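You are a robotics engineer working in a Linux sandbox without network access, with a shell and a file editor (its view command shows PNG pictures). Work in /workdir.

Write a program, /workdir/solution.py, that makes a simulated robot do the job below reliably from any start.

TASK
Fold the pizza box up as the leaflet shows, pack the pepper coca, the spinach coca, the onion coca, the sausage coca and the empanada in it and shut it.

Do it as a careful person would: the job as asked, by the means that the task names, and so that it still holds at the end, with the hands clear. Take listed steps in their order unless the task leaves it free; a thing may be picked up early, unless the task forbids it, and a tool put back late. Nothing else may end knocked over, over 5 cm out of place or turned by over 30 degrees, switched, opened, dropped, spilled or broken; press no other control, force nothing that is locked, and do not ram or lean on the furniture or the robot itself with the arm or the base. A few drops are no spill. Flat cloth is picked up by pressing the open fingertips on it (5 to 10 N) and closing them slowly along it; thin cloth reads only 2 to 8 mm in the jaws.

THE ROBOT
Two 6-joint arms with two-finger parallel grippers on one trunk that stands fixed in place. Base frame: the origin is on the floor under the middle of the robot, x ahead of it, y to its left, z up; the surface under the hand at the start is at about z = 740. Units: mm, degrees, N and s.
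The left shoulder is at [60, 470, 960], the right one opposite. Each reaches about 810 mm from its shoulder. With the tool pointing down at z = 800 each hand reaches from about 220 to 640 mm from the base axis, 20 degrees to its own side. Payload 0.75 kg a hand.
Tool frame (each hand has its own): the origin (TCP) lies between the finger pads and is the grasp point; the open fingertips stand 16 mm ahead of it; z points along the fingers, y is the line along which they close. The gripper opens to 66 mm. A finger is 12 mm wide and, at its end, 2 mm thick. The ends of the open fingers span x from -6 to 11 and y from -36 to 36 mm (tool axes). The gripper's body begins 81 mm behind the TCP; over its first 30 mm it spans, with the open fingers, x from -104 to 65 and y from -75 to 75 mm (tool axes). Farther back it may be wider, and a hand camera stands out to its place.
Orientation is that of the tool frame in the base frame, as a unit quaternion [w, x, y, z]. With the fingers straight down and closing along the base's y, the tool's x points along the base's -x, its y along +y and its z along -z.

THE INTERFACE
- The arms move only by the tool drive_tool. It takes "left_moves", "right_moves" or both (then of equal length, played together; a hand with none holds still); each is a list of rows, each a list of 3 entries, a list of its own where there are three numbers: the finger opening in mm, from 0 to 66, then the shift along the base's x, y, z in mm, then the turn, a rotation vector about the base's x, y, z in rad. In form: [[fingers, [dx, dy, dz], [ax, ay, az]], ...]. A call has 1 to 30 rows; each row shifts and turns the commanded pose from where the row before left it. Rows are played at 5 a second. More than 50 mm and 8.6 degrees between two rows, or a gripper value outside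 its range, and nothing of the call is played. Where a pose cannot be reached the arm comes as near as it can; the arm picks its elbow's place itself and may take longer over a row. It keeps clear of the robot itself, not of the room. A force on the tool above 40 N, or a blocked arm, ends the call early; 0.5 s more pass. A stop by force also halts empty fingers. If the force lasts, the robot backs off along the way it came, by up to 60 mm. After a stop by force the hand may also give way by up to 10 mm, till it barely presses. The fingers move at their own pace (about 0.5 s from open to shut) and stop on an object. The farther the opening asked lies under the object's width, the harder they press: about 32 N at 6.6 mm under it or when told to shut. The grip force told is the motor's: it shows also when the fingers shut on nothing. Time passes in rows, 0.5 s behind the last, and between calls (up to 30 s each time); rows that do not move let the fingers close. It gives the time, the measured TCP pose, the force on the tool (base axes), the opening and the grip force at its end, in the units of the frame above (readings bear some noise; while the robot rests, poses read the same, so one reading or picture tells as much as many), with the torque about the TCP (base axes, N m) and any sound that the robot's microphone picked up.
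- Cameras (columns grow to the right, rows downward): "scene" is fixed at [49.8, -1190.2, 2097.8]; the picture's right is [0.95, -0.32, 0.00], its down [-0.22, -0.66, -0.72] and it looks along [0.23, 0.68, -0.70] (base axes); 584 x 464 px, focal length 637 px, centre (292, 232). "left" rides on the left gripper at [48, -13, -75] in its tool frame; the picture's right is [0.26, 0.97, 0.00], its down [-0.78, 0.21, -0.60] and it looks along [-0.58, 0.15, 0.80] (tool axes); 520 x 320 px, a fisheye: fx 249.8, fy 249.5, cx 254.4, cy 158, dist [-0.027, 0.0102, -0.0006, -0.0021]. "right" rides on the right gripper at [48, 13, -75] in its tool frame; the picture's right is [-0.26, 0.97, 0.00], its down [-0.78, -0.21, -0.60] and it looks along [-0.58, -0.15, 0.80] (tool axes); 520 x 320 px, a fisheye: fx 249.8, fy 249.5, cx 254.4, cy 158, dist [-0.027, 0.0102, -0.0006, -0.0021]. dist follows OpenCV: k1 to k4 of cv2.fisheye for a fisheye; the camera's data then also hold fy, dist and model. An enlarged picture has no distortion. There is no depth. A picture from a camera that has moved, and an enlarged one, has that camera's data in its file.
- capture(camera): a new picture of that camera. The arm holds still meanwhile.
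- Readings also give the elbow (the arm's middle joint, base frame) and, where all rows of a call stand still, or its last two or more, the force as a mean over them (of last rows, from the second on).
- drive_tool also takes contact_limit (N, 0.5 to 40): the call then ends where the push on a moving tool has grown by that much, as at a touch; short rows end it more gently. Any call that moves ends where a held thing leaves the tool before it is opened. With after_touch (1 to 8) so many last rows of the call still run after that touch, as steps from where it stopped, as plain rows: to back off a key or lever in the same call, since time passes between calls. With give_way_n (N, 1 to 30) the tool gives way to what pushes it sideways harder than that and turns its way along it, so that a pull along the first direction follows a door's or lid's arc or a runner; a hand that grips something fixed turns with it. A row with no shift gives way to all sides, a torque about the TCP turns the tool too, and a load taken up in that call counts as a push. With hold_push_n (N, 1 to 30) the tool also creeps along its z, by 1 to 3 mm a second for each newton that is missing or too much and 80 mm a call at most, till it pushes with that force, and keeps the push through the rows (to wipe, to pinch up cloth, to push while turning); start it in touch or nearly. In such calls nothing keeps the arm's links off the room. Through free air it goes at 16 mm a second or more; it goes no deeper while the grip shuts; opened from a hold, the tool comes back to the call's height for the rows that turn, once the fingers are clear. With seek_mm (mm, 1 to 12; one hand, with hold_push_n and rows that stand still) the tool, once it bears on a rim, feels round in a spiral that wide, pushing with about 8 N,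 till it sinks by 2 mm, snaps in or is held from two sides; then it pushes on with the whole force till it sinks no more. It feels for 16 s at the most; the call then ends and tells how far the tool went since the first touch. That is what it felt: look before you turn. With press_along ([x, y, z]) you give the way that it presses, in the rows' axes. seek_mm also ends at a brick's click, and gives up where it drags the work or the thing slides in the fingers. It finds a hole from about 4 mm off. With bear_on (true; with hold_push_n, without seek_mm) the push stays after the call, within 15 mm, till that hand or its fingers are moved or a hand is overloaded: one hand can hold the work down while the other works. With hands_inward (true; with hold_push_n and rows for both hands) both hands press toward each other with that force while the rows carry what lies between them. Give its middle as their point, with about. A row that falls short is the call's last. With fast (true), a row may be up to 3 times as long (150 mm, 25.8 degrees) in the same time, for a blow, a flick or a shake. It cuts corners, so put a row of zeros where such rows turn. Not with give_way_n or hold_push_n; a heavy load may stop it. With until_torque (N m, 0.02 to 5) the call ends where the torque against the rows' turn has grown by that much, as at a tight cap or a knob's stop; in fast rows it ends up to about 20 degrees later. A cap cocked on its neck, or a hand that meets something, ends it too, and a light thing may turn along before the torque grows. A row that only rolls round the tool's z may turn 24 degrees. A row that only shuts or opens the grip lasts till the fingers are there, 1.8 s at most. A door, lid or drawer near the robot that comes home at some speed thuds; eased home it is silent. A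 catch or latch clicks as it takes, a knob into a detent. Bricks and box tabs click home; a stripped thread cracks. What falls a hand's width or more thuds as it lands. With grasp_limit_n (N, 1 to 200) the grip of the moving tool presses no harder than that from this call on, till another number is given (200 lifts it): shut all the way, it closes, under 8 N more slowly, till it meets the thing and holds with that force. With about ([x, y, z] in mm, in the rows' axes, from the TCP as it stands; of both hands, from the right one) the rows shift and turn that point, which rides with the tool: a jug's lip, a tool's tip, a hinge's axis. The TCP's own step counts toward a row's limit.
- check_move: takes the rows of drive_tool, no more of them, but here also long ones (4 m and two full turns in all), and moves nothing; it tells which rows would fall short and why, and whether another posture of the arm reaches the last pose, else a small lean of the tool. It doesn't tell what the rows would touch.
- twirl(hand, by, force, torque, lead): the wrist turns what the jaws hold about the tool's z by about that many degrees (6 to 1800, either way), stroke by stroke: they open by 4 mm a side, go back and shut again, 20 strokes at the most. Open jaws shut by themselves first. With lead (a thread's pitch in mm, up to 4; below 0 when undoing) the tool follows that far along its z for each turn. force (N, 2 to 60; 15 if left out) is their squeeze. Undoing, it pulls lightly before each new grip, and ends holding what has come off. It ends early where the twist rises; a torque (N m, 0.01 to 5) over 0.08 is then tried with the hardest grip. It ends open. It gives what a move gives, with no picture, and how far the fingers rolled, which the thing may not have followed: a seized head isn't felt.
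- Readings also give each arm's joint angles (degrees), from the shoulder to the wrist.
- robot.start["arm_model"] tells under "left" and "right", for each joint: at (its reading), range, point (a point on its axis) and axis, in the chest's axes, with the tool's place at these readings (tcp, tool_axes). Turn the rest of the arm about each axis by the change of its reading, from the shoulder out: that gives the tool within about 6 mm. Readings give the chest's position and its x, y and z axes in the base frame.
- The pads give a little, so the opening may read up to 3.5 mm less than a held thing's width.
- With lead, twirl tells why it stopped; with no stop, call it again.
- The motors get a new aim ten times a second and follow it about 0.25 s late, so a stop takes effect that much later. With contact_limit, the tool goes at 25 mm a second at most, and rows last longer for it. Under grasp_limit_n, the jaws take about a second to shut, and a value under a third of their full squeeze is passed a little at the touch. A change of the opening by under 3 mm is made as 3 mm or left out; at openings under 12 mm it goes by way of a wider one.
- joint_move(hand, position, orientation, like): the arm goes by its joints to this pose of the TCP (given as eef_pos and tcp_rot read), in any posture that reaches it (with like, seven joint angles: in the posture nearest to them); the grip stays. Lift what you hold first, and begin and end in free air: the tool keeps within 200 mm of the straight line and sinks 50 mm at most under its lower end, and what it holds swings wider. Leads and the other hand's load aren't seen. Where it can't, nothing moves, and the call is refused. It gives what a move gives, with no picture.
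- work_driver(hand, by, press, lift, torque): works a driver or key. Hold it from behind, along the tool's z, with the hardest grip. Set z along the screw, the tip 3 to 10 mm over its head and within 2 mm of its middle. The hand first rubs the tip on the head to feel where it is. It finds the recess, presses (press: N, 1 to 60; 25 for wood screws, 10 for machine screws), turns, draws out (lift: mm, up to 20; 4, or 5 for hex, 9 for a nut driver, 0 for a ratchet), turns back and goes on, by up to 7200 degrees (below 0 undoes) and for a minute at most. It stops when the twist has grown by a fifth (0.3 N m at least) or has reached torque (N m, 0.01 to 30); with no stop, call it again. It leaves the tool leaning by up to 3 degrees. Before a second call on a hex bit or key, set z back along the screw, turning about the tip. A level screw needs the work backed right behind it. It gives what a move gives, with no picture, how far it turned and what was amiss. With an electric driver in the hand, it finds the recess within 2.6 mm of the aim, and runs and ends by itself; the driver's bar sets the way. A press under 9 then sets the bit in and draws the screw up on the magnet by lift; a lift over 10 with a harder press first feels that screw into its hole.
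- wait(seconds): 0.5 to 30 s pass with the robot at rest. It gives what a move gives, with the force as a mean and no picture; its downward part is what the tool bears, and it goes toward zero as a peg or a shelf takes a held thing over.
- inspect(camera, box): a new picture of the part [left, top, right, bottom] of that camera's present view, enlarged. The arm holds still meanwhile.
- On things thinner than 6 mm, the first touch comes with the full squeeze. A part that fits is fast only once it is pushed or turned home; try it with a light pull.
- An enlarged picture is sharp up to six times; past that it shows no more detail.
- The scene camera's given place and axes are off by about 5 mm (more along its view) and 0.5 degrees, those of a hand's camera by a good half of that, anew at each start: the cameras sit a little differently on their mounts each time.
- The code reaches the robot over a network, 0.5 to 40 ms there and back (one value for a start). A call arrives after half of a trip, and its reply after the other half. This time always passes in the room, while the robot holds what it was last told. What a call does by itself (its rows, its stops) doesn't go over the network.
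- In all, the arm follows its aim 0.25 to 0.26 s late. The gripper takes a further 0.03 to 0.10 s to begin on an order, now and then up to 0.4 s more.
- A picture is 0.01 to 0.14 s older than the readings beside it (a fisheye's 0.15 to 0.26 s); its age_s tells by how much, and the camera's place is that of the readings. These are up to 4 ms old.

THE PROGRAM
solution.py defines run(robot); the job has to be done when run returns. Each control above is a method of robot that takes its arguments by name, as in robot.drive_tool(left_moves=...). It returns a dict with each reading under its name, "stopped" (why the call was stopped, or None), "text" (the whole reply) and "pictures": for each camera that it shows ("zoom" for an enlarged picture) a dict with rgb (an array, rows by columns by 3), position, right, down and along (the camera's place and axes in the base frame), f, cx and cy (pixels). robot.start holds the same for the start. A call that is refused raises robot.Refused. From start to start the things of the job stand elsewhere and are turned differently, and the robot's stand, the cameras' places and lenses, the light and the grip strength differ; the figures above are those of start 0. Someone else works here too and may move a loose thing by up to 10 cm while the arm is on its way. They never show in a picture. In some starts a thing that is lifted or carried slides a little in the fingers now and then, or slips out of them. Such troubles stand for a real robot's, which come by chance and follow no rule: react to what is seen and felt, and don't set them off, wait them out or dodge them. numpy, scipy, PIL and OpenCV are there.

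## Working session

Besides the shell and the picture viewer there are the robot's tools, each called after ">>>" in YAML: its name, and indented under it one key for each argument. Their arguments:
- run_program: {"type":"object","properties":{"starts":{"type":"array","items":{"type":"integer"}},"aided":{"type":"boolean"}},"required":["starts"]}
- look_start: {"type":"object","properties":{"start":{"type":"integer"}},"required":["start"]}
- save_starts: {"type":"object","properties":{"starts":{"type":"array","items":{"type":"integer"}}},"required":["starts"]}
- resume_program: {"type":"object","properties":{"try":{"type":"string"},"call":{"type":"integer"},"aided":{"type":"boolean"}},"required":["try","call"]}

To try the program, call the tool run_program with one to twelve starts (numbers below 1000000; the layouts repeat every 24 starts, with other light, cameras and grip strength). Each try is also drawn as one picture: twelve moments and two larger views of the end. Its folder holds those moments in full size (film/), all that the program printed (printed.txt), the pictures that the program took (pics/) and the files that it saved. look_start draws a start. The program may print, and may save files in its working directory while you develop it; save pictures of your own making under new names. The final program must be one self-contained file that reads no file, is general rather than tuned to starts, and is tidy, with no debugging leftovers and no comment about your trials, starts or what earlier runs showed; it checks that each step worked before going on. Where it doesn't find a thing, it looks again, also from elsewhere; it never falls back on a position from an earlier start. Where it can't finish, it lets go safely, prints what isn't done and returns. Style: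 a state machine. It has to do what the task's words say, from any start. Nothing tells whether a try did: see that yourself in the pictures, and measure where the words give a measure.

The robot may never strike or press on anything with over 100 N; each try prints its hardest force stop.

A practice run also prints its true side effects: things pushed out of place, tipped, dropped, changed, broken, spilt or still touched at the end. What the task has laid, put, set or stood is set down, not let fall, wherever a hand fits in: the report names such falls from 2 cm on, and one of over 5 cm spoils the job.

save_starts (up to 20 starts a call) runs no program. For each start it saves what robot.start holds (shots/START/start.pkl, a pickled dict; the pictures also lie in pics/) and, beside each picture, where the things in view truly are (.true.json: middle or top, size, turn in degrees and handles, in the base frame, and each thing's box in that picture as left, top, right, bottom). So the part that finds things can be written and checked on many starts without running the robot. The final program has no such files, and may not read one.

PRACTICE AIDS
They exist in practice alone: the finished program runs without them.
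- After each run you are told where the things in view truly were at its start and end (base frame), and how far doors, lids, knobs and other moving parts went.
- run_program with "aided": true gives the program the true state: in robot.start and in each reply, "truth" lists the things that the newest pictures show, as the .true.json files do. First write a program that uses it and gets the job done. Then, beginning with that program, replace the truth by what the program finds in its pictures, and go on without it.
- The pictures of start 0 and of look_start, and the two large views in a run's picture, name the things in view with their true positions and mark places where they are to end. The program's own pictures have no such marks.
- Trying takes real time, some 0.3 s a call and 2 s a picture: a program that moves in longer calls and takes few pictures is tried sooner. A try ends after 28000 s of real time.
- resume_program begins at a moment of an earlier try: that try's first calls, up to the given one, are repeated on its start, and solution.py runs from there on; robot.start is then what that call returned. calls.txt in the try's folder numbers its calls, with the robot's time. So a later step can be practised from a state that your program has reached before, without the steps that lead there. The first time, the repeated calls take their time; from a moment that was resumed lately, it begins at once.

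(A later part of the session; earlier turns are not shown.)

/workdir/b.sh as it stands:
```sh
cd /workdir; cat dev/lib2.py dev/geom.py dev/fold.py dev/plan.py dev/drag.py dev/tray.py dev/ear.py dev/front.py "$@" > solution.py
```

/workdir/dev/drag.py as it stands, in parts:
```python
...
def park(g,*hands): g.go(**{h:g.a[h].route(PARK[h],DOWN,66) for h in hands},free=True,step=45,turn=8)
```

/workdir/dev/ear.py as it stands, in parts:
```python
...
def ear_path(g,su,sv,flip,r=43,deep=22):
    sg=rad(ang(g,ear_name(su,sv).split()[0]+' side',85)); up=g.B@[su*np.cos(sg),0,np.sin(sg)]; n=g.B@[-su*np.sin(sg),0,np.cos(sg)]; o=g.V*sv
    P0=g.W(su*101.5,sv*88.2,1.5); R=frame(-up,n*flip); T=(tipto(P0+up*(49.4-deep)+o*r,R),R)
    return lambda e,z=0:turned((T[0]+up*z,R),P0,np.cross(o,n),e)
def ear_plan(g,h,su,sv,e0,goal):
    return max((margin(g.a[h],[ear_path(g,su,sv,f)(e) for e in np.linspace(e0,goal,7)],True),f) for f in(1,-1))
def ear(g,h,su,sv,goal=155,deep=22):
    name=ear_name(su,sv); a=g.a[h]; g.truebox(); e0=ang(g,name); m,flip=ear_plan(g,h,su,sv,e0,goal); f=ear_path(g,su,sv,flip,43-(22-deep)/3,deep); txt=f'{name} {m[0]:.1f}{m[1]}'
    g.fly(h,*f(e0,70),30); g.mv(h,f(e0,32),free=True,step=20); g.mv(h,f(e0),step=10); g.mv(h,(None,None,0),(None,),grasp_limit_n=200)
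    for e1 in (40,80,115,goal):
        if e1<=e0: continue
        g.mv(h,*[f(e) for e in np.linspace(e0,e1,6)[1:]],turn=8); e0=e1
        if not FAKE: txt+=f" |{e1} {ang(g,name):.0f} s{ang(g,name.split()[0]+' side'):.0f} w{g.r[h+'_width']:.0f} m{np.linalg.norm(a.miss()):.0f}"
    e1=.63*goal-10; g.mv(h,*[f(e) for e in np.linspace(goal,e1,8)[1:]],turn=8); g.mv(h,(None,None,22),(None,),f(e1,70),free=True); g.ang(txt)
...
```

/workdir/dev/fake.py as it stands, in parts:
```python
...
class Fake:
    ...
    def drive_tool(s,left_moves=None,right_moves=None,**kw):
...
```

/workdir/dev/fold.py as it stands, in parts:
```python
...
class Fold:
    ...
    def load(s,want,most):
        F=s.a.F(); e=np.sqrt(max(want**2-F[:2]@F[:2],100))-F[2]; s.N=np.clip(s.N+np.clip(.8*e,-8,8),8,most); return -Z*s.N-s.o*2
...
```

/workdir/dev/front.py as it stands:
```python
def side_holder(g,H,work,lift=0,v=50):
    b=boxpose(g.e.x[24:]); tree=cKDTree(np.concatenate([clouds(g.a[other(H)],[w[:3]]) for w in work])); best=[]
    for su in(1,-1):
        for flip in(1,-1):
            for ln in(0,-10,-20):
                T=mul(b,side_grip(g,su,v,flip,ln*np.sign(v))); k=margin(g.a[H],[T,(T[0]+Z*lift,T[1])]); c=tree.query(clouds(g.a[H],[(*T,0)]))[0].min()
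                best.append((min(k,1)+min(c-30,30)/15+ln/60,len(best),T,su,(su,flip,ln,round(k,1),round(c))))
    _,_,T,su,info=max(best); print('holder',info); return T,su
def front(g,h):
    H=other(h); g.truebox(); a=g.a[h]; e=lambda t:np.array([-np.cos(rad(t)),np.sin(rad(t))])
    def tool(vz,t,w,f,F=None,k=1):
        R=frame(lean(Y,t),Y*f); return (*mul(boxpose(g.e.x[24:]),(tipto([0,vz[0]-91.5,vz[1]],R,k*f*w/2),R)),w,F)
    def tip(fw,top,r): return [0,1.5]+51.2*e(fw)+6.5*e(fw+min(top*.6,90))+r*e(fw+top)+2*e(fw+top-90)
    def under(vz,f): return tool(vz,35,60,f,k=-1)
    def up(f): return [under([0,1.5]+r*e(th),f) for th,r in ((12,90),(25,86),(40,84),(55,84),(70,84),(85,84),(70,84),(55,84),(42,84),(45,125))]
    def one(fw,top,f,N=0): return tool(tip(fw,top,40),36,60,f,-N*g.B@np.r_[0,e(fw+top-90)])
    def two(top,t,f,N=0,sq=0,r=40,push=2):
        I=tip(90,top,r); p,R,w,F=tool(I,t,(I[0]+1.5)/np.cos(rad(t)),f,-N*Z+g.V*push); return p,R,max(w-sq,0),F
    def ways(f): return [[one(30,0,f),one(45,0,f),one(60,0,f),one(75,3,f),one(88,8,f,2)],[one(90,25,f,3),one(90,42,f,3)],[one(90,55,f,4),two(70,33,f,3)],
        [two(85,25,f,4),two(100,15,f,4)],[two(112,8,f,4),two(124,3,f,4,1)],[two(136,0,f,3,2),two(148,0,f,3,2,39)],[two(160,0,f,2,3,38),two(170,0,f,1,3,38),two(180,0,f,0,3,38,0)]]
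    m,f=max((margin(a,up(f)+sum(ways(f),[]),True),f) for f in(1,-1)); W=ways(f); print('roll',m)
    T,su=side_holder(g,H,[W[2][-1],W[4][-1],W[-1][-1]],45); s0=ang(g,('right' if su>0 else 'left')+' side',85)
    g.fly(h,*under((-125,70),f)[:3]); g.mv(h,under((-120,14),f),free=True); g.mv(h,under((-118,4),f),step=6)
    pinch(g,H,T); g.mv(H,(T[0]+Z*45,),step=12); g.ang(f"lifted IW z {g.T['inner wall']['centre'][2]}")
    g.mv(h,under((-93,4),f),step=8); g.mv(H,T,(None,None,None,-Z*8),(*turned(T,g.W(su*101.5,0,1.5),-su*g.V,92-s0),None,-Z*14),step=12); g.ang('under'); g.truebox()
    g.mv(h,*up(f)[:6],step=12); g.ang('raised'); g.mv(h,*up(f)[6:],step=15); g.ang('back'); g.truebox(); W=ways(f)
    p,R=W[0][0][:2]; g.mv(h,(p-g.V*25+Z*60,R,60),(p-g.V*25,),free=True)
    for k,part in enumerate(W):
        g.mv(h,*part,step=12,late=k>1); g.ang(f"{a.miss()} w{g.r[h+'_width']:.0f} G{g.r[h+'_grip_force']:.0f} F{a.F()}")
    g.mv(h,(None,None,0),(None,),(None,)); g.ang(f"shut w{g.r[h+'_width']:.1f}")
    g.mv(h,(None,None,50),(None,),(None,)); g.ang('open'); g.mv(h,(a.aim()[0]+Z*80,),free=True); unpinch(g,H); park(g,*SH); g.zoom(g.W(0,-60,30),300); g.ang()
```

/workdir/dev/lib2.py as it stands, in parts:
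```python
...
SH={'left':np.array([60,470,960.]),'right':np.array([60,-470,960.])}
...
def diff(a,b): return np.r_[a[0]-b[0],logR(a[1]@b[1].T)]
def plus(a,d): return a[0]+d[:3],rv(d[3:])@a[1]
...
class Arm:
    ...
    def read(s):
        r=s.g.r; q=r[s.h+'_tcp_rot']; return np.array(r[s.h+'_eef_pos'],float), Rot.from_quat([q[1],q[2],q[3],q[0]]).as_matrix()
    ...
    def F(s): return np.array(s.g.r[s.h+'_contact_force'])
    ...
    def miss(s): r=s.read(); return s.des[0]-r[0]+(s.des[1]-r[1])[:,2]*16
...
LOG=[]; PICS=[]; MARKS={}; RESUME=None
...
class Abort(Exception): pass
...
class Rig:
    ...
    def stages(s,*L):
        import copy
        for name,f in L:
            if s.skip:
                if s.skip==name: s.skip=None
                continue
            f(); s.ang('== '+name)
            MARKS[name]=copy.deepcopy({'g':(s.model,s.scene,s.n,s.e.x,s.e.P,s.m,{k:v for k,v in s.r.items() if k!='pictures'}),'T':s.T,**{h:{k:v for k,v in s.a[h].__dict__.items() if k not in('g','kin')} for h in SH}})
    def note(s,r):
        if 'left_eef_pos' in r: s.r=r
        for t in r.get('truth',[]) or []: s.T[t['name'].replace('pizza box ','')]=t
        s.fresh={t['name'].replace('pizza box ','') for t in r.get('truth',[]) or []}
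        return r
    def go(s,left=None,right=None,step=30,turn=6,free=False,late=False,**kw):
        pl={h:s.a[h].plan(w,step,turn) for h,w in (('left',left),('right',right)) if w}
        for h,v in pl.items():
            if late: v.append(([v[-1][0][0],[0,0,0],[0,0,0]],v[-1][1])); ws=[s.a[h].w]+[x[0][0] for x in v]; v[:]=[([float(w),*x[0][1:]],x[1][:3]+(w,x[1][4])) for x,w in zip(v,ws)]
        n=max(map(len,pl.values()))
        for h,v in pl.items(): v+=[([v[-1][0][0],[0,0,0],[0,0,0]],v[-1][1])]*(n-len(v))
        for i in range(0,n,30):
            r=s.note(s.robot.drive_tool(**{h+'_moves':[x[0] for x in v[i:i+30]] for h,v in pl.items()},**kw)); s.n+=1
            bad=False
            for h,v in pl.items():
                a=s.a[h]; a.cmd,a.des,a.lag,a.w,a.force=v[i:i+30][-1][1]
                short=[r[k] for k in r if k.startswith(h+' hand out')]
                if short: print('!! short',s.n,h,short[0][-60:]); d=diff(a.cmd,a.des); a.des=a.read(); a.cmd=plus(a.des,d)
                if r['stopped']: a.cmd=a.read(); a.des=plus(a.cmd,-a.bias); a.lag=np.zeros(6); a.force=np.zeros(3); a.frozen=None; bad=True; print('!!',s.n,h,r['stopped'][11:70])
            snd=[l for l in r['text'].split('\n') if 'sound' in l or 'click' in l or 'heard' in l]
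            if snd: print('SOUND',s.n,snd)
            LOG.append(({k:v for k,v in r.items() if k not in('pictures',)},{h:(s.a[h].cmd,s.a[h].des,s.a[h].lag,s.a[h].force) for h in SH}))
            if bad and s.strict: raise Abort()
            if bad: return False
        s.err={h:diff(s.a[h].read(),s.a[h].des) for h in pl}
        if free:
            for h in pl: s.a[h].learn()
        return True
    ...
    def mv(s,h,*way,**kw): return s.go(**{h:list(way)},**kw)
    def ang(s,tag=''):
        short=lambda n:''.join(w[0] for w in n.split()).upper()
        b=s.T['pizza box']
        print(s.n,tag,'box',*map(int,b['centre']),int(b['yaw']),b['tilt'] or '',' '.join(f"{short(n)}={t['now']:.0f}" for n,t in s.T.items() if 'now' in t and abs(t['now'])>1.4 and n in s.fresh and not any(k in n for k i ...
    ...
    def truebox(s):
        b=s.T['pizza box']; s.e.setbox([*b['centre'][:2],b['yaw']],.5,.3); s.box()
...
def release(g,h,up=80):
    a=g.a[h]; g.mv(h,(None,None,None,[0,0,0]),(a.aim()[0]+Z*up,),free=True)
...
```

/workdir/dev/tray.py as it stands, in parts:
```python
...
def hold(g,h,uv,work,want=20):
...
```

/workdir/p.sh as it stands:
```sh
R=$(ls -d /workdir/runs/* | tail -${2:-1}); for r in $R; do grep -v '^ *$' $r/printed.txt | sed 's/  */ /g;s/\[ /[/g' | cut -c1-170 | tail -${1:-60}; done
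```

```bash
cd /workdir; sh p.sh
```

```text
188 carried right 2.6 [-3.2 2.5 1. ] box 378 6 741 179 RBE=-4 RFE=-3 RS=82 LS=84
190 == carry box 378 6 741 179 RFE=-3
right side left 18 1.2
206 d53 |158 160 22 5 30 |held 160 21 3 28 r96 385 5 178
208 == near2 box 385 5 741 178 RFE=-43
left side right 12 1.2
224 d53 |157 153 23 6 19 |held 159 22 4 19 r95 360 16 179
226 == far2 box 360 16 741 179 RFE=-43
231 carried right 5.1 [1.4 -0. 1.1] box 362 13 741 -180 RBE=-43 RFE=-43 RS=95 LS=95
233 == carry2 box 362 13 741 -180 RFE=-43
hold (20, 60, -45, 2.7, 69)
!! short 245 left end (1 is at the shoulder); short by 2.0 mm and 4.0 degrees)
!! short 246 left end (1 is at the shoulder); short by 5.0 mm and 5.0 degrees)
resync left [44. 13.1 -20. ] [-3.3 2.8 13.1]
247 right front ear -2.8roll5 |40 36 s95 w2 m4 |80 77 s92 w2 m5 |115 94 s94 w6 m13 |158 94 s94 w10 m0 box 364 12 742 180 RBE=-43 RFE=94 LBE=-41 RS=94
257 left front ear 3.0shoulder |40 37 s95 w2 m2 |80 78 s92 w2 m4 |115 112 s92 w2 m5 |158 155 s91 w2 m5 box 363 12 742 -180 RBE=-43 LBE=-41 LFE=79 LS=92
260 == fears box 363 13 742 -180 
hold (20, -60, 45, 2.4, 71)
!! short 272 right end (1 is at the shoulder); short by 3.0 mm and 5.0 degrees)
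!! short 273 right end (1 is at the shoulder); short by 2.0 mm and 6.0 degrees)
274 right back ear -3.4roll5 |40 38 s94 w2 m3 |80 79 s92 w2 m4 |115 112 s92 w2 m4 |168 145 s92 w2 m0 box 364 13 742 -180 RBE=76 RFE=55 RS=87 LFE=79 LS=92
284 left back ear 1.4shoulder |40 40 s92 w2 m2 |80 80 s92 w2 m2 |115 115 s92 w2 m2 |168 164 s89 w2 m4 box 364 13 742 -180 RBE=76 RFE=55 LBE=86 LFE=79 LS=90
287 == bears box 365 12 742 -180 RFE=55
roll (np.float64(2.3626899766654796), 'sing')
holder (-1, -1, -20, np.float64(3.4), 67)
295 lifted IW z 762.0 box 368 13 763 180 10 RFE=55 LBE=86 LFE=79 LS=81
297 under box 366 11 741 -180 RBE=76 RFE=55 LBE=86 FW=3 WT=2 IW=2 LFE=79 LS=92
298 raised box 365 6 741 -178 RFE=83 LBE=86 FW=73 WT=7 IW=6 RS=71 LFE=89 LS=92
299 back box 365 6 741 -178 RFE=65 LBE=86 FW=32 LFE=89 LS=92
301 [-1.2 1. 1.8] w60 G0 F[-3.4 4.2 1.4] box 365 5 741 -178 RFE=89 LBE=86 FW=87 WT=5 IW=4 LFE=90 LS=92
302 [-1. -0.4 2.7] w60 G0 F[-3.4 6.3 6.1] box 365 5 741 -178 RFE=95 LBE=86 FW=91 WT=28 IW=14 RS=77 LFE=90 LS=92
303 [-1.1 -0.8 4.4] w51 G0 F[-4.6 5.9 5.1] box 365 5 741 -178 RFE=98 LBE=86 FW=91 WT=58 IW=15 RS=83 LFE=90 LS=92
304 [-1. 1. 2.6] w48 G0 F[-2. 2.6 6. ] box 365 5 741 -178 RFE=95 LBE=86 FW=90 WT=68 IW=35 RS=86 LFE=90 LS=92
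305 [-0.5 1. 2.8] w40 G3 F[-3.5 5.8 6.1] box 365 5 741 -178 RFE=93 LBE=86 FW=90 WT=69 IW=60 RS=87 LFE=90 LS=92
306 [1.2 1.4 3. ] w28 G3 F[1. 1.6 6.4] box 365 4 741 -178 RFE=91 LBE=86 FW=90 WT=71 IW=83 RS=88 LFE=90 LS=92
!! 307 left row 1 (left hand): the held thing left the tool; the comman
```

```bash
cd /workdir
python3 - <<'E'
import pickle
L,P=pickle.load(open('runs/059_start21/log.pkl','rb')); print(L[-1][0]['text'][:900])
s=open('dev/lib2.py').read()
old=s[s.index("        for i in range(0,n,30):\n            r=s.note(s.robot.drive_tool"):s.index("        s.err={h:diff")]
new='''        i=0; again=0
        while i<n:
            r=s.note(s.robot.drive_tool(**{h+'_moves':[x[0] for x in v[i:i+30]] for h,v in pl.items()},**kw)); s.n+=1
            bad=False
            snd=[l for l in r['text'].split('\\n') if 'sound' in l or 'click' in l or 'heard' in l]
            if snd: print('SOUND',s.n,snd)
            if r['stopped'] and 'held thing left' in r['stopped'] and again<3:
                again+=1; i+=int(r['stopped'].split('row ')[1].split()[0])-1; m=1
                for h,v in pl.items(): dd=diff(v[i][1][0],s.a[h].read()); m=max(m,int(np.ceil(max(np.linalg.norm(dd[:3])/49,np.degrees(np.linalg.norm(dd[3:]))/8.5))))
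                for h,v in pl.items(): dd=diff(v[i][1][0],s.a[h].read())/m; v[i:i+1]=[([v[i][0][0],dd[:3].tolist(),dd[3:].tolist()],v[i][1])]*m
                n+=m-1; print('(left tool)'); continue
            for h,v in pl.items():
                a=s.a[h]; a.cmd,a.des,a.lag,a.w,a.force=v[i:i+30][-1][1]
                short=[r[k] for k in r if k.startswith(h+' hand out')]
                if short: print('!! short',s.n,h,short[0][-60:]); d=diff(a.cmd,a.des); a.des=a.read(); a.cmd=plus(a.des,d)
                if r['stopped']: a.cmd=a.read(); a.des=plus(a.cmd,-a.bias); a.lag=np.zeros(6); a.force=np.zeros(3); a.frozen=None; bad=True; print('!!',s.n,h,r['stopped'][11:70])
            LOG.append(({k:v for k,v in r.items() if k not in('pictures',)},{h:(s.a[h].cmd,s.a[h].des,s.a[h].lag,s.a[h].force) for h in SH}))
            if bad and s.strict: raise Abort()
            if bad: return False
            i+=30
'''
open('dev/lib2.py','w').write(s.replace(old,new))
E
cat > dev/e28.py <<'E'
def main(g,robot):
    def fix():
        g.truebox(); work=[(*ear_path(g,1,-1,ear_plan(g,'left',1,-1,55,155)[1])(e),30) for e in(50,100,150)]
        hold(g,'right',(0,140),work,20); ear(g,'left',1,-1,165,16); park(g,'left'); release(g,'right',100); park(g,'right')
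    g.mute=('back ear',)
    g.stages(('bears',0),('fix',fix),('front',lambda:front(g,'left')))
    print(' '*700)
RESUME=('059_start21','bears')
E
sh b.sh dev/e28.py
```

```text
time: 576.3
left_eef_pos: [363.7, 86.7, 772.1]
left_tcp_rot: [-0.023, -0.041, 0.999, -0.005]
left_contact_force: [-1.2, 0.8, 1.9]
left_moment: [-0.09, -0.06, 0.01]
left_width: 28.5
left_grip_force: 0.5
left_joint angles: [50.6, 42.3, 0.0, 82.3, 3.1, 56.7, 53.5]
left_elbow: [216.2, 279.9, 1141.9]
right_eef_pos: [470.3, -52.2, 788.7]
right_tcp_rot: [-0.108, 0.696, 0.695, 0.144]
right_contact_force: [1.8, 1.7, 2.6]
right_moment: [-0.2, 0.22, 0.09]
right_width: 2.1
right_grip_force: 21.8
right_joint angles: [41.0, 48.5, 0.0, 69.0, 18.2, 48.0, 120.4]
right_elbow: [258.9, -297.1, 1114.0]
left joints allow a turn about the tool's z of: [230.0, -120.0]
chest position: [0.0, -0.1, 960.0]
chest axes: [[1.0, 0.0, 0.0001], [0.0, 1.0, 0.0001], [-0.0001, -0.0001, 1.0]]
stops so far: 2, the hardest at 40 N
stopped in row 1 (left hand): the held thing left the tool; the commanded pose is now the measure
```

>>> resume_program:
  try: "059_start21"
  call: 287
  aided: true

```text
start 21: the program ran to its end; ended at 625 s after 42 calls; force stops 0; side effects: none; picture: runs/060_start21/film.png
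truly, at the start (base frame, mm): pizza box middle [376.0, 18.0, 741.0], turned 171.0 degrees; pepper coca middle [400.0, 286.0, 760.0], turned -65.0 degrees; pizza box inside top [376.0, 17.0, 743.0], turned 171.0 degrees; spinach coca middle [473.0, 328.0, 760.0], turned -66.0 degrees; onion coca middle [547.0, 371.0, 760.0], turned -56.0 degrees; sausage coca middle [445.0, -457.0, 760.0], turned 99.0 degrees; empanada middle [361.0, -470.0, 760.0], turned 102.0 degrees; pizza box back wall middle [359.0, -98.0, 741.0], turned to -0.0 degrees (shut 90.0, open 0.0); pizza box lid middle [342.0, -208.0, 741.0], turned to 0.0 degrees (shut 90.0, open 0.0); pizza box right back ear middle [233.0, -78.0, 741.0], turned to 0.0 degrees (shut 90.0, open 0.0); pizza box right lid wing middle [226.0, -194.0, 741.0], turned to 0.0 degrees (shut 90.0, open 0.0); pizza box right front ear middle [268.0, 153.0, 741.0], turned to -0.0 degrees (shut 90.0, open 0.0); pizza box left back ear middle [485.0, -116.0, 741.0], turned to 0.0 degrees (shut 90.0, open 0.0); pizza box left lid wing middle [458.0, -229.0, 741.0], turned to 0.0 degrees (shut 90.0, open 0.0); pizza box front wall middle [394.0, 134.0, 741.0], turned to -0.0 degrees (shut 90.0, open 0.0); pizza box wall top middle [398.0, 163.0, 741.0], turned to -0.0 degrees (shut 90.0, open 0.0)
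truly, at the end (base frame, mm): pizza box middle [367.0, 9.0, 742.0], turned -179.0 degrees; pepper coca middle [403.0, 288.0, 760.0], turned -65.0 degrees; pizza box inside top [367.0, 8.0, 743.0], turned -179.0 degrees; spinach coca middle [477.0, 331.0, 760.0], turned -66.0 degrees; onion coca middle [550.0, 374.0, 760.0], turned -56.0 degrees; sausage coca middle [445.0, -457.0, 760.0], turned 99.0 degrees; empanada middle [361.0, -470.0, 760.0], turned 102.0 degrees; pizza box lid flap middle [370.0, -327.0, 742.0], turned to 0.1 degrees (shut 90.0, open 0.0); serving board middle [403.0, -463.0, 745.0], turned 99.0 degrees; pizza box right lid wing middle [252.0, -224.0, 742.0], turned to 0.2 degrees (shut 90.0, open 0.0); pizza box lid middle [369.0, -220.0, 741.0], turned to 0.0 degrees (shut 90.0, open 0.0); serving board middle [478.0, 332.0, 745.0], turned -59.0 degrees; pizza box wall top middle [366.0, 133.0, 785.0], turned to 38.8 degrees (shut 90.0, open 0.0); pizza box inner wall middle [366.0, 110.0, 799.0], turned to 64.3 degrees (shut 90.0, open 0.0); pizza box left lid wing middle [486.0, -222.0, 742.0], turned to 0.2 degrees (shut 90.0, open 0.0); pizza box front wall middle [366.0, 117.0, 762.0], turned to 51.2 degrees (shut 90.0, open 0.0)
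truly, parts that move: pizza box back wall turns from 90 (shut) to 0 (open) degrees: -0 at the start, -0.9 to 0.2 on the way, -0 at the end; pizza box lid turns from 90 (shut) to 0 (open) degrees: 0 at the start, -0.2 to 1.2 on the way, 0 at the end; pizza box right back ear turns from 90 (shut) to 0 (open) degrees: 0 at the start, -75.7 to 145.2 on the way, 75.7 at the end; pizza box right lid wing turns from 90 (shut) to 0 (open) degrees: 0 at the start, 0 to 0.3 on the way, 0.2 at the end; pizza box right front ear turns from 90 (shut) to 0 (open) degrees: -0 at the start, -75.7 to 158.2 on the way, 86 at the end; pizza box left back ear turns from 90 (shut) to 0 (open) degrees: 0 at the start, -72.1 to 163.5 on the way, 85.4 at the end; pizza box left lid wing turns from 90 (shut) to 0 (open) degrees: 0 at the start, 0 to 0.2 on the way, 0.2 at the end; pizza box front wall turns from 90 (shut) to 0 (open) degrees: -0 at the start, -1.6 to 90.5 on the way, 51.2 at the end
T=69 IW=111 RS=88 LFE=90 LS=92
325 open box 368 5 741 -179  RFE=89 FW=88 WT=60 IW=97 RS=88 LFE=90 LS=92
329  box 367 9 742 -179  FW=51 WT=39 IW=64
329 == front box 367 9 742 -179  FW=51 WT=39 IW=64
```

```bash
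cd /workdir; sh p.sh
```

```text
hold (0, -60, 45, 4.1, 56)
300 right front ear 3.9sing |80 80 s87 w2 m1 |115 115 s87 w2 m1 |165 158 s84 w2 m3 box 365 12 741 -180 RFE=83 RS=87
303 == fix box 365 12 742 -180 RFE=83
roll (np.float64(2.3626899766654796), 'sing')
holder (-1, -1, -20, np.float64(3.4), 67)
311 lifted IW z 763.0 box 368 13 764 180 9 RFE=83 LFE=79 LS=81
313 under box 367 11 741 -180 RFE=83 FW=4 WT=2 IW=2 LFE=79 LS=92
314 raised box 366 6 741 -179 RFE=88 FW=72 WT=7 IW=6 RS=86 LFE=89 LS=92
315 back box 366 6 741 -179 RFE=83 FW=33 LFE=89 LS=92
317 [-0.3 -0.3 1.7] w59 G0 F[-4.2 3.7 1.4] box 366 6 741 -179 RFE=89 FW=87 WT=5 IW=4 RS=86 LFE=90 LS=92
318 [-0.1 -0.9 2.4] w60 G0 F[-3.5 5.9 5.9] box 366 6 741 -179 RFE=91 FW=90 WT=27 IW=13 RS=86 LFE=90 LS=92
319 [0.1 -1.7 3.2] w51 G0 F[-2.7 5. 5.3] box 366 6 741 -179 RFE=93 FW=90 WT=57 IW=13 RS=87 LFE=90 LS=92
320 [0.6 -0.3 2.2] w48 G0 F[-3.5 4.5 5.9] box 366 5 741 -179 RFE=93 FW=90 WT=68 IW=35 RS=87 LFE=90 LS=92
321 [4.9 1.1 3.6] w41 G0 F[-1.9 2.5 4.6] box 366 5 741 -179 RFE=92 FW=90 WT=68 IW=62 RS=87 LFE=90 LS=92
322 [4.8 1.5 3.8] w28 G3 F[-0.9 2.8 3.5] box 366 4 741 -178 RFE=90 FW=88 WT=71 IW=84 RS=88 LFE=90 LS=92
323 [5.1 3.5 1.7] w9 G10 F[3.7 -8.6 0.8] box 367 3 741 -179 RFE=90 FW=90 WT=70 IW=110 RS=88 LFE=90 LS=92
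324 shut w8.7 box 368 5 742 -179 RFE=90 FW=90 WT=69 IW=111 RS=88 LFE=90 LS=92
325 open box 368 5 741 -179 RFE=89 FW=88 WT=60 IW=97 RS=88 LFE=90 LS=92
329 box 367 9 742 -179 FW=51 WT=39 IW=64
329 == front box 367 9 742 -179 FW=51 WT=39 IW=64
```

```bash
cd /workdir; python3 - <<'E'
s=open('dev/front.py').read()
s=s.replace("best.append((min(k,1)+min(c-30,30)/15+ln/60,","best.append((min(k,1)+min(c-30,30)/15+ln/60-min(ang(g,('right' if su>0 else 'left')+' side',85),90)/2,")
open('dev/front.py','w').write(s)
E
cat > dev/e29.py <<'E'
def main(g,robot):
    g.mute=('back ear',)
    g.stages(('fix',0),('front',lambda:front(g,'left')))
    print(' '*700)
RESUME=('060_start21','fix')
E
sh b.sh dev/e29.py
```

```text
(no output)
```

>>> resume_program:
  try: "060_start21"
  call: 303
  aided: true

```text
start 21: the program ran to its end; ended at 621 s after 26 calls; force stops 0; side effects: none; picture: runs/061_start21/film.png
truly, at the start (base frame, mm): pizza box middle [376.0, 18.0, 741.0], turned 171.0 degrees; pepper coca middle [400.0, 286.0, 760.0], turned -65.0 degrees; pizza box inside top [376.0, 17.0, 743.0], turned 171.0 degrees; spinach coca middle [473.0, 328.0, 760.0], turned -66.0 degrees; onion coca middle [547.0, 371.0, 760.0], turned -56.0 degrees; sausage coca middle [445.0, -457.0, 760.0], turned 99.0 degrees; empanada middle [361.0, -470.0, 760.0], turned 102.0 degrees; pizza box back wall middle [359.0, -98.0, 741.0], turned to -0.0 degrees (shut 90.0, open 0.0); pizza box lid middle [342.0, -208.0, 741.0], turned to 0.0 degrees (shut 90.0, open 0.0); pizza box right back ear middle [233.0, -78.0, 741.0], turned to 0.0 degrees (shut 90.0, open 0.0); pizza box right lid wing middle [226.0, -194.0, 741.0], turned to 0.0 degrees (shut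 90.0, open 0.0); pizza box right front ear middle [268.0, 153.0, 741.0], turned to -0.0 degrees (shut 90.0, open 0.0); pizza box left back ear middle [485.0, -116.0, 741.0], turned to 0.0 degrees (shut 90.0, open 0.0); pizza box left lid wing middle [458.0, -229.0, 741.0], turned to 0.0 degrees (shut 90.0, open 0.0); pizza box front wall middle [394.0, 134.0, 741.0], turned to -0.0 degrees (shut 90.0, open 0.0); pizza box wall top middle [398.0, 163.0, 741.0], turned to -0.0 degrees (shut 90.0, open 0.0)
truly, at the end (base frame, mm): pizza box middle [365.0, 11.0, 741.0], turned -180.0 degrees; pepper coca middle [404.0, 288.0, 760.0], turned -64.0 degrees; pizza box inside top [365.0, 9.0, 743.0], turned -180.0 degrees; spinach coca middle [477.0, 331.0, 760.0], turned -66.0 degrees; onion coca middle [550.0, 374.0, 760.0], turned -56.0 degrees; sausage coca middle [445.0, -457.0, 760.0], turned 99.0 degrees; empanada middle [361.0, -470.0, 760.0], turned 102.0 degrees; pizza box lid flap middle [368.0, -326.0, 742.0], turned to 0.1 degrees (shut 90.0, open 0.0); serving board middle [403.0, -463.0, 745.0], turned 99.0 degrees; pizza box right lid wing middle [250.0, -223.0, 742.0], turned to 0.2 degrees (shut 90.0, open 0.0); pizza box lid middle [367.0, -218.0, 741.0], turned to 0.0 degrees (shut 90.0, open 0.0); serving board middle [478.0, 332.0, 745.0], turned -59.0 degrees; pizza box wall top middle [364.0, 134.0, 785.0], turned to 54.3 degrees (shut 90.0, open 0.0); pizza box inner wall middle [364.0, 114.0, 804.0], turned to 33.2 degrees (shut 90.0, open 0.0); pizza box left lid wing middle [484.0, -221.0, 742.0], turned to 0.2 degrees (shut 90.0, open 0.0); pizza box front wall middle [364.0, 119.0, 761.0], turned to 51.0 degrees (shut 90.0, open 0.0)
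truly, parts that move: pizza box back wall turns from 90 (shut) to 0 (open) degrees: -0 at the start, -0.8 to 0.1 on the way, -0 at the end; pizza box lid turns from 90 (shut) to 0 (open) degrees: 0 at the start, 0 to 0.4 on the way, 0 at the end; pizza box right back ear turns from 90 (shut) to 0 (open) degrees: 0 at the start, 0 to 75.8 on the way, 75.7 at the end; pizza box right lid wing turns from 90 (shut) to 0 (open) degrees: 0 at the start, 0 to 0.2 on the way, 0.2 at the end; pizza box right front ear turns from 90 (shut) to 0 (open) degrees: -0 at the start, -0 to 158.2 on the way, 88.6 at the end; pizza box left back ear turns from 90 (shut) to 0 (open) degrees: 0 at the start, 0 to 85.5 on the way, 85.5 at the end; pizza box left lid wing turns from 90 (shut) to 0 (open) degrees: 0 at the start, 0 to 0.2 on the way, 0.2 at the end; pizza box front wall turns from 90 (shut) to 0 (open) degrees: -0 at the start, -0.1 to 90.6 on the way, 51 at the end
94 IW=66 RS=92 LFE=90 LS=90
325 open box 365 10 741 -180  RFE=90 FW=89 WT=94 IW=59 RS=92 LFE=90 LS=90
329  box 365 11 741 -180  FW=51 WT=54 IW=33
329 == front box 365 11 741 -180  FW=51 WT=54 IW=33
```

```bash
cd /workdir; sh p.sh
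```

```text
roll (np.float64(2.3626899766654796), 'sing')
holder (1, 1, -20, np.float64(1.1), 68)
311 lifted IW z 766.0 box 363 10 766 -180 10 RFE=83 RS=77 LFE=79
313 under box 365 11 741 -180 RFE=83 FW=4 WT=2 IW=2 RS=90 LFE=79
314 raised box 366 9 741 180 RFE=89 FW=75 WT=7 IW=6 RS=91 LFE=88 LS=85
315 back box 366 9 741 180 RFE=87 FW=34 RS=91 LFE=79
317 [0.9 -0.2 3.8] w59 G0 F[-4. 4.7 1.6] box 366 9 742 180 RFE=90 FW=87 WT=5 IW=4 RS=92 LFE=89 LS=84
318 [0.2 -2.8 4.7] w60 G0 F[-3.9 5.5 4.6] box 366 9 741 180 RFE=91 FW=91 WT=27 IW=13 RS=91 LFE=92 LS=84
319 [0.4 -3.5 5.9] w51 G0 F[-2.7 5.5 5.3] box 366 9 741 180 RFE=91 FW=91 WT=61 IW=13 RS=91 LFE=95 LS=85
320 [2.6 -0.9 5.6] w48 G0 F[-4. 3.6 4.4] box 366 8 741 180 RFE=90 FW=90 WT=94 IW=11 RS=91 LFE=90 LS=90
321 [3.2 0.9 3.8] w41 G1 F[-2.4 4.6 6.7] box 366 8 741 180 RFE=90 FW=90 WT=99 IW=28 RS=91 LFE=90 LS=90
322 [6.1 0.8 6.3] w29 G5 F[0. 0. 3.6] box 366 9 741 180 RFE=90 FW=90 WT=98 IW=55 RS=92 LFE=90 LS=90
323 [7.1 7.1 0.7] w23 G21 F[2.8 -10.1 -2.3] box 365 9 741 -180 RFE=90 FW=89 WT=95 IW=66 RS=92 LFE=90 LS=90
324 shut w23.0 box 365 10 741 -180 RFE=90 FW=89 WT=94 IW=66 RS=92 LFE=90 LS=90
325 open box 365 10 741 -180 RFE=90 FW=89 WT=94 IW=59 RS=92 LFE=90 LS=90
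329 box 365 11 741 -180 FW=51 WT=54 IW=33
329 == front box 365 11 741 -180 FW=51 WT=54 IW=33
```

```bash
cd /workdir
python3 - <<'E'
s=open('dev/front.py').read()
s=s.replace("[two(136,0,f,3,2),two(148,0,f,3,2,39)],[two(160,0,f,2,3,38),two(170,0,f,1,3,38),two(180,0,f,0,3,38,0)]]","[two(136,0,f,3,2,42),two(148,0,f,3,2,44)],[two(158,0,f,1,3,45,0)]]")
s=s.replace("""    g.mv(h,(None,None,0),(None,),(None,)); g.ang(f"shut w{g.r[h+'_width']:.1f}")
""","""    for push,lift in ((0,0),(0,0),(-4,0),(-4,3),(-8,3),(-8,6),(-12,6)):
        w=g.r[h+'_width']; p,R,_,_=tool((-1.5,10),0,w,f,k=-1); g.mv(h,(p,R,0,g.V*push+Z*lift),(None,),(None,),step=5); g.ang(f"sq {a.miss()} w{g.r[h+'_width']:.1f} F{a.F()}")
        if g.r[h+'_width']<10: break
    g.mv(h,(None,None,None,[0,0,0]))
""")
open('dev/front.py','w').write(s)
E
sh b.sh dev/e29.py
```

```text
(no output)
```

>>> resume_program:
  try: "060_start21"
  call: 303
  aided: true

```text
start 21: the program ran to its end; ended at 624 s after 29 calls; force stops 0; side effects: none; picture: runs/062_start21/film.png
truly, at the start (base frame, mm): pizza box middle [376.0, 18.0, 741.0], turned 171.0 degrees; pepper coca middle [400.0, 286.0, 760.0], turned -65.0 degrees; pizza box inside top [376.0, 17.0, 743.0], turned 171.0 degrees; spinach coca middle [473.0, 328.0, 760.0], turned -66.0 degrees; onion coca middle [547.0, 371.0, 760.0], turned -56.0 degrees; sausage coca middle [445.0, -457.0, 760.0], turned 99.0 degrees; empanada middle [361.0, -470.0, 760.0], turned 102.0 degrees; pizza box back wall middle [359.0, -98.0, 741.0], turned to -0.0 degrees (shut 90.0, open 0.0); pizza box lid middle [342.0, -208.0, 741.0], turned to 0.0 degrees (shut 90.0, open 0.0); pizza box right back ear middle [233.0, -78.0, 741.0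], turned to 0.0 degrees (shut 90.0, open 0.0); pizza box right lid wing middle [226.0, -194.0, 741.0], turned to 0.0 degrees (shut 90.0, open 0.0); pizza box right front ear middle [268.0, 153.0, 741.0], turned to -0.0 degrees (shut 90.0, open 0.0); pizza box left back ear middle [485.0, -116.0, 741.0], turned to 0.0 degrees (shut 90.0, open 0.0); pizza box left lid wing middle [458.0, -229.0, 741.0], turned to 0.0 degrees (shut 90.0, open 0.0); pizza box front wall middle [394.0, 134.0, 741.0], turned to -0.0 degrees (shut 90.0, open 0.0); pizza box wall top middle [398.0, 163.0, 741.0], turned to -0.0 degrees (shut 90.0, open 0.0)
truly, at the end (base frame, mm): pizza box middle [366.0, 10.0, 741.0], turned 180.0 degrees; pepper coca middle [405.0, 265.0, 760.0], turned -64.0 degrees; pizza box inside top [366.0, 8.0, 743.0], turned 180.0 degrees; spinach coca middle [477.0, 331.0, 760.0], turned -66.0 degrees; onion coca middle [550.0, 374.0, 760.0], turned -56.0 degrees; sausage coca middle [445.0, -457.0, 760.0], turned 99.0 degrees; empanada middle [361.0, -470.0, 760.0], turned 102.0 degrees; pizza box lid flap middle [365.0, -327.0, 742.0], turned to 0.1 degrees (shut 90.0, open 0.0); serving board middle [403.0, -463.0, 745.0], turned 99.0 degrees; pizza box right lid wing middle [248.0, -222.0, 742.0], turned to 0.2 degrees (shut 90.0, open 0.0); pizza box lid middle [365.0, -219.0, 741.0], turned to -0.0 degrees (shut 90.0, open 0.0); serving board middle [478.0, 332.0, 745.0], turned -59.0 degrees; pizza box left lid wing middle [482.0, -223.0, 742.0], turned to 0.2 degrees (shut 90.0, open 0.0); pizza box wall top middle [367.0, 98.0, 793.0], turned to 78.6 degrees (shut 90.0, open 0.0); pizza box right front ear middle [295.0, 99.0, 766.0], turned to 89.6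 degrees (shut 90.0, open 0.0); pizza box front wall middle [367.0, 102.0, 767.0], turned to 89.6 degrees (shut 90.0, open 0.0)
truly, parts that move: pizza box back wall turns from 90 (shut) to 0 (open) degrees: -0 at the start, -0.8 to 0.1 on the way, 0 at the end; pizza box lid turns from 90 (shut) to 0 (open) degrees: 0 at the start, 0 to 0 on the way, -0 at the end; pizza box right back ear turns from 90 (shut) to 0 (open) degrees: 0 at the start, 0 to 75.8 on the way, 75.7 at the end; pizza box right lid wing turns from 90 (shut) to 0 (open) degrees: 0 at the start, 0 to 0.2 on the way, 0.2 at the end; pizza box right front ear turns from 90 (shut) to 0 (open) degrees: -0 at the start, -0 to 91.8 on the way, 89.6 at the end; pizza box left back ear turns from 90 (shut) to 0 (open) degrees: 0 at the start, 0 to 85.5 on the way, 85.5 at the end; pizza box left lid wing turns from 90 (shut) to 0 (open) degrees: 0 at the start, 0 to 0.2 on the way, 0.2 at the end; pizza box front wall turns from 90 (shut) to 0 (open) degrees: -0 at the start, -0 to 90.6 on the way, 89.6 at the end
71 IW=109 RS=91 LFE=90 LS=90
328 open box 367 8 741 179  RFE=90 FW=90 WT=78 IW=101 RS=91 LFE=90 LS=90
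332  box 366 10 741 180  RFE=90 FW=90 WT=79
332 == front box 366 10 741 180  RFE=90 FW=90 WT=79
```

```bash
cd /workdir; sh p.sh 16
```

```text
313 under box 365 12 741 -180 RFE=83 FW=5 WT=2 IW=2 RS=90 LFE=79
314 raised box 366 9 741 179 RFE=89 FW=75 WT=7 IW=6 RS=91 LFE=88 LS=85
315 back box 366 9 741 179 RFE=87 FW=34 RS=91 LFE=79
317 [1.4 -0.9 5.6] w59 G0 F[-4.2 4.8 0.9] box 366 9 742 179 RFE=90 FW=87 WT=5 IW=4 RS=92 LFE=89 LS=84
318 [1.6 -2.4 6.8] w59 G0 F[-4. 7.4 4.4] box 366 9 741 179 RFE=92 FW=91 WT=31 IW=13 RS=91 LFE=92 LS=84
319 [1.3 -4.2 7.7] w51 G0 F[-4. 6.3 4.4] box 366 9 741 179 RFE=92 FW=91 WT=64 IW=12 RS=91 LFE=96 LS=86
320 [4.1 -1. 7.4] w48 G0 F[-2. 3.4 4.5] box 366 9 741 179 RFE=90 FW=90 WT=96 IW=10 RS=91 LFE=90 LS=90
321 [4.3 -0.2 5.5] w40 G1 F[-2.4 4. 6.3] box 366 9 741 179 RFE=90 FW=90 WT=98 IW=30 RS=91 LFE=90 LS=90
322 [4.4 -0.6 5. ] w32 G1 F[1. -1.4 4.1] box 366 9 741 179 RFE=90 FW=90 WT=97 IW=55 RS=91 LFE=90 LS=90
323 [6. 0.2 6. ] w26 G10 F[1.4 -5. 10.2] box 366 9 741 180 RFE=90 FW=89 WT=97 IW=63 RS=91 LFE=90 LS=90
324 sq [6.1 -0.3 4.6] w24.4 F[0.5 -2.8 11.3] box 366 9 741 180 RFE=90 FW=89 WT=92 IW=70 RS=91 LFE=90 LS=90
325 sq [5.8 -1.3 4.6] w20.0 F[-0.3 -0.8 0.6] box 366 9 741 179 RFE=90 FW=89 WT=82 IW=85 RS=92 LFE=90 LS=90
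326 sq [3.5 -3.8 4.9] w8.5 F[-4.5 -6.1 -0.6] box 367 8 741 179 RFE=90 FW=90 WT=71 IW=109 RS=91 LFE=90 LS=90
328 open box 367 8 741 179 RFE=90 FW=90 WT=78 IW=101 RS=91 LFE=90 LS=90
332 box 366 10 741 180 RFE=90 FW=90 WT=79
332 == front box 366 10 741 180 RFE=90 FW=90 WT=79
```

```bash
cd /workdir
cat dev/lay.py; python3 - <<'E'
import json,glob
names=set()
for st in range(24):
    for c in ['scene','left','right']:
        for t in json.load(open(f'/workdir/shots/{st}/pics/000_{c}.true.json'))['things']:
            if 'pizza' not in t['name'] and 'coca' not in t['name'] and t['name']!='empanada': names.add((t['name'],str(t.get('size'))))
print(names)
E
```

```text
import sys,json; sys.path.insert(0,'/workdir/dev')
from vis0 import *
ims=[]; sc=.2
def P(a): a=np.atleast_2d(a); return np.round(np.c_[(700-a[:,1]),(850-a[:,0])]*sc*16).astype(np.int32)
def rect(t,size=None):
    s=np.array(size or t['size'][:2])/2; return np.array([[1,1],[1,-1],[-1,-1],[-1,1]])*s@rv([0,0,np.radians(t['yaw'])])[:2,:2].T+t['centre'][:2]
for st in range(24):
    T={}
    for c in ('scene','left','right'):
        for t in json.load(open(f'/workdir/shots/{st}/pics/000_{c}.true.json'))['things']: T[t['name']]=t
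    im=np.full((150,280,3),255,np.uint8); b=T['pizza box']
    cv2.polylines(im,[P(outline()@rv([0,0,np.radians(b['yaw'])])[:2,:2].T+b['centre'][:2])],True,(0,0,0),1,cv2.LINE_AA,4)
    for names,L in ((('pepper coca','spinach coca','onion coca'),265),(('sausage coca','empanada'),180)):
        F=[T[n] for n in names if n in T]
        for t in F: cv2.fillPoly(im,[P(rect(t))],(0,0,200),cv2.LINE_AA,4)
        if len(F)==len(names):
            d=np.subtract(F[-1]['centre'],F[0]['centre']); cv2.polylines(im,[P(rect({'centre':np.mean([t['centre'] for t in F],0),'yaw':np.degrees(np.arctan2(d[1],d[0]))},[L,100]))],True,(0,120,200),1,cv2.LINE_AA,4)
    for n,t in T.items():
        if 'leaflet' in n: cv2.polylines(im,[P(rect(t))],True,(200,0,0),1,cv2.LINE_AA,4)
    for y in (470,-470): cv2.circle(im,tuple(P([60,y])[0]),int(590*sc*16),(0,200,0),1,cv2.LINE_AA,4)
    cv2.polylines(im,[P([[170,700],[170,-700]])],False,(128,128,128),1,8,4); cv2.putText(im,str(st),(2,12),0,.45,(0,0,0)); im[-1]=0; im[:,-1]=0; ims.append(im)
cv2.imwrite('/workdir/view/c.png',np.vstack([np.hstack(ims[k:k+4]) for k in range(0,24,4)]))
{('serving board', '[100.0, 265.0, 10.0]')}
```

```bash
cd /workdir; python3 dev/lay.py
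echo
```

```text
(no output)
```

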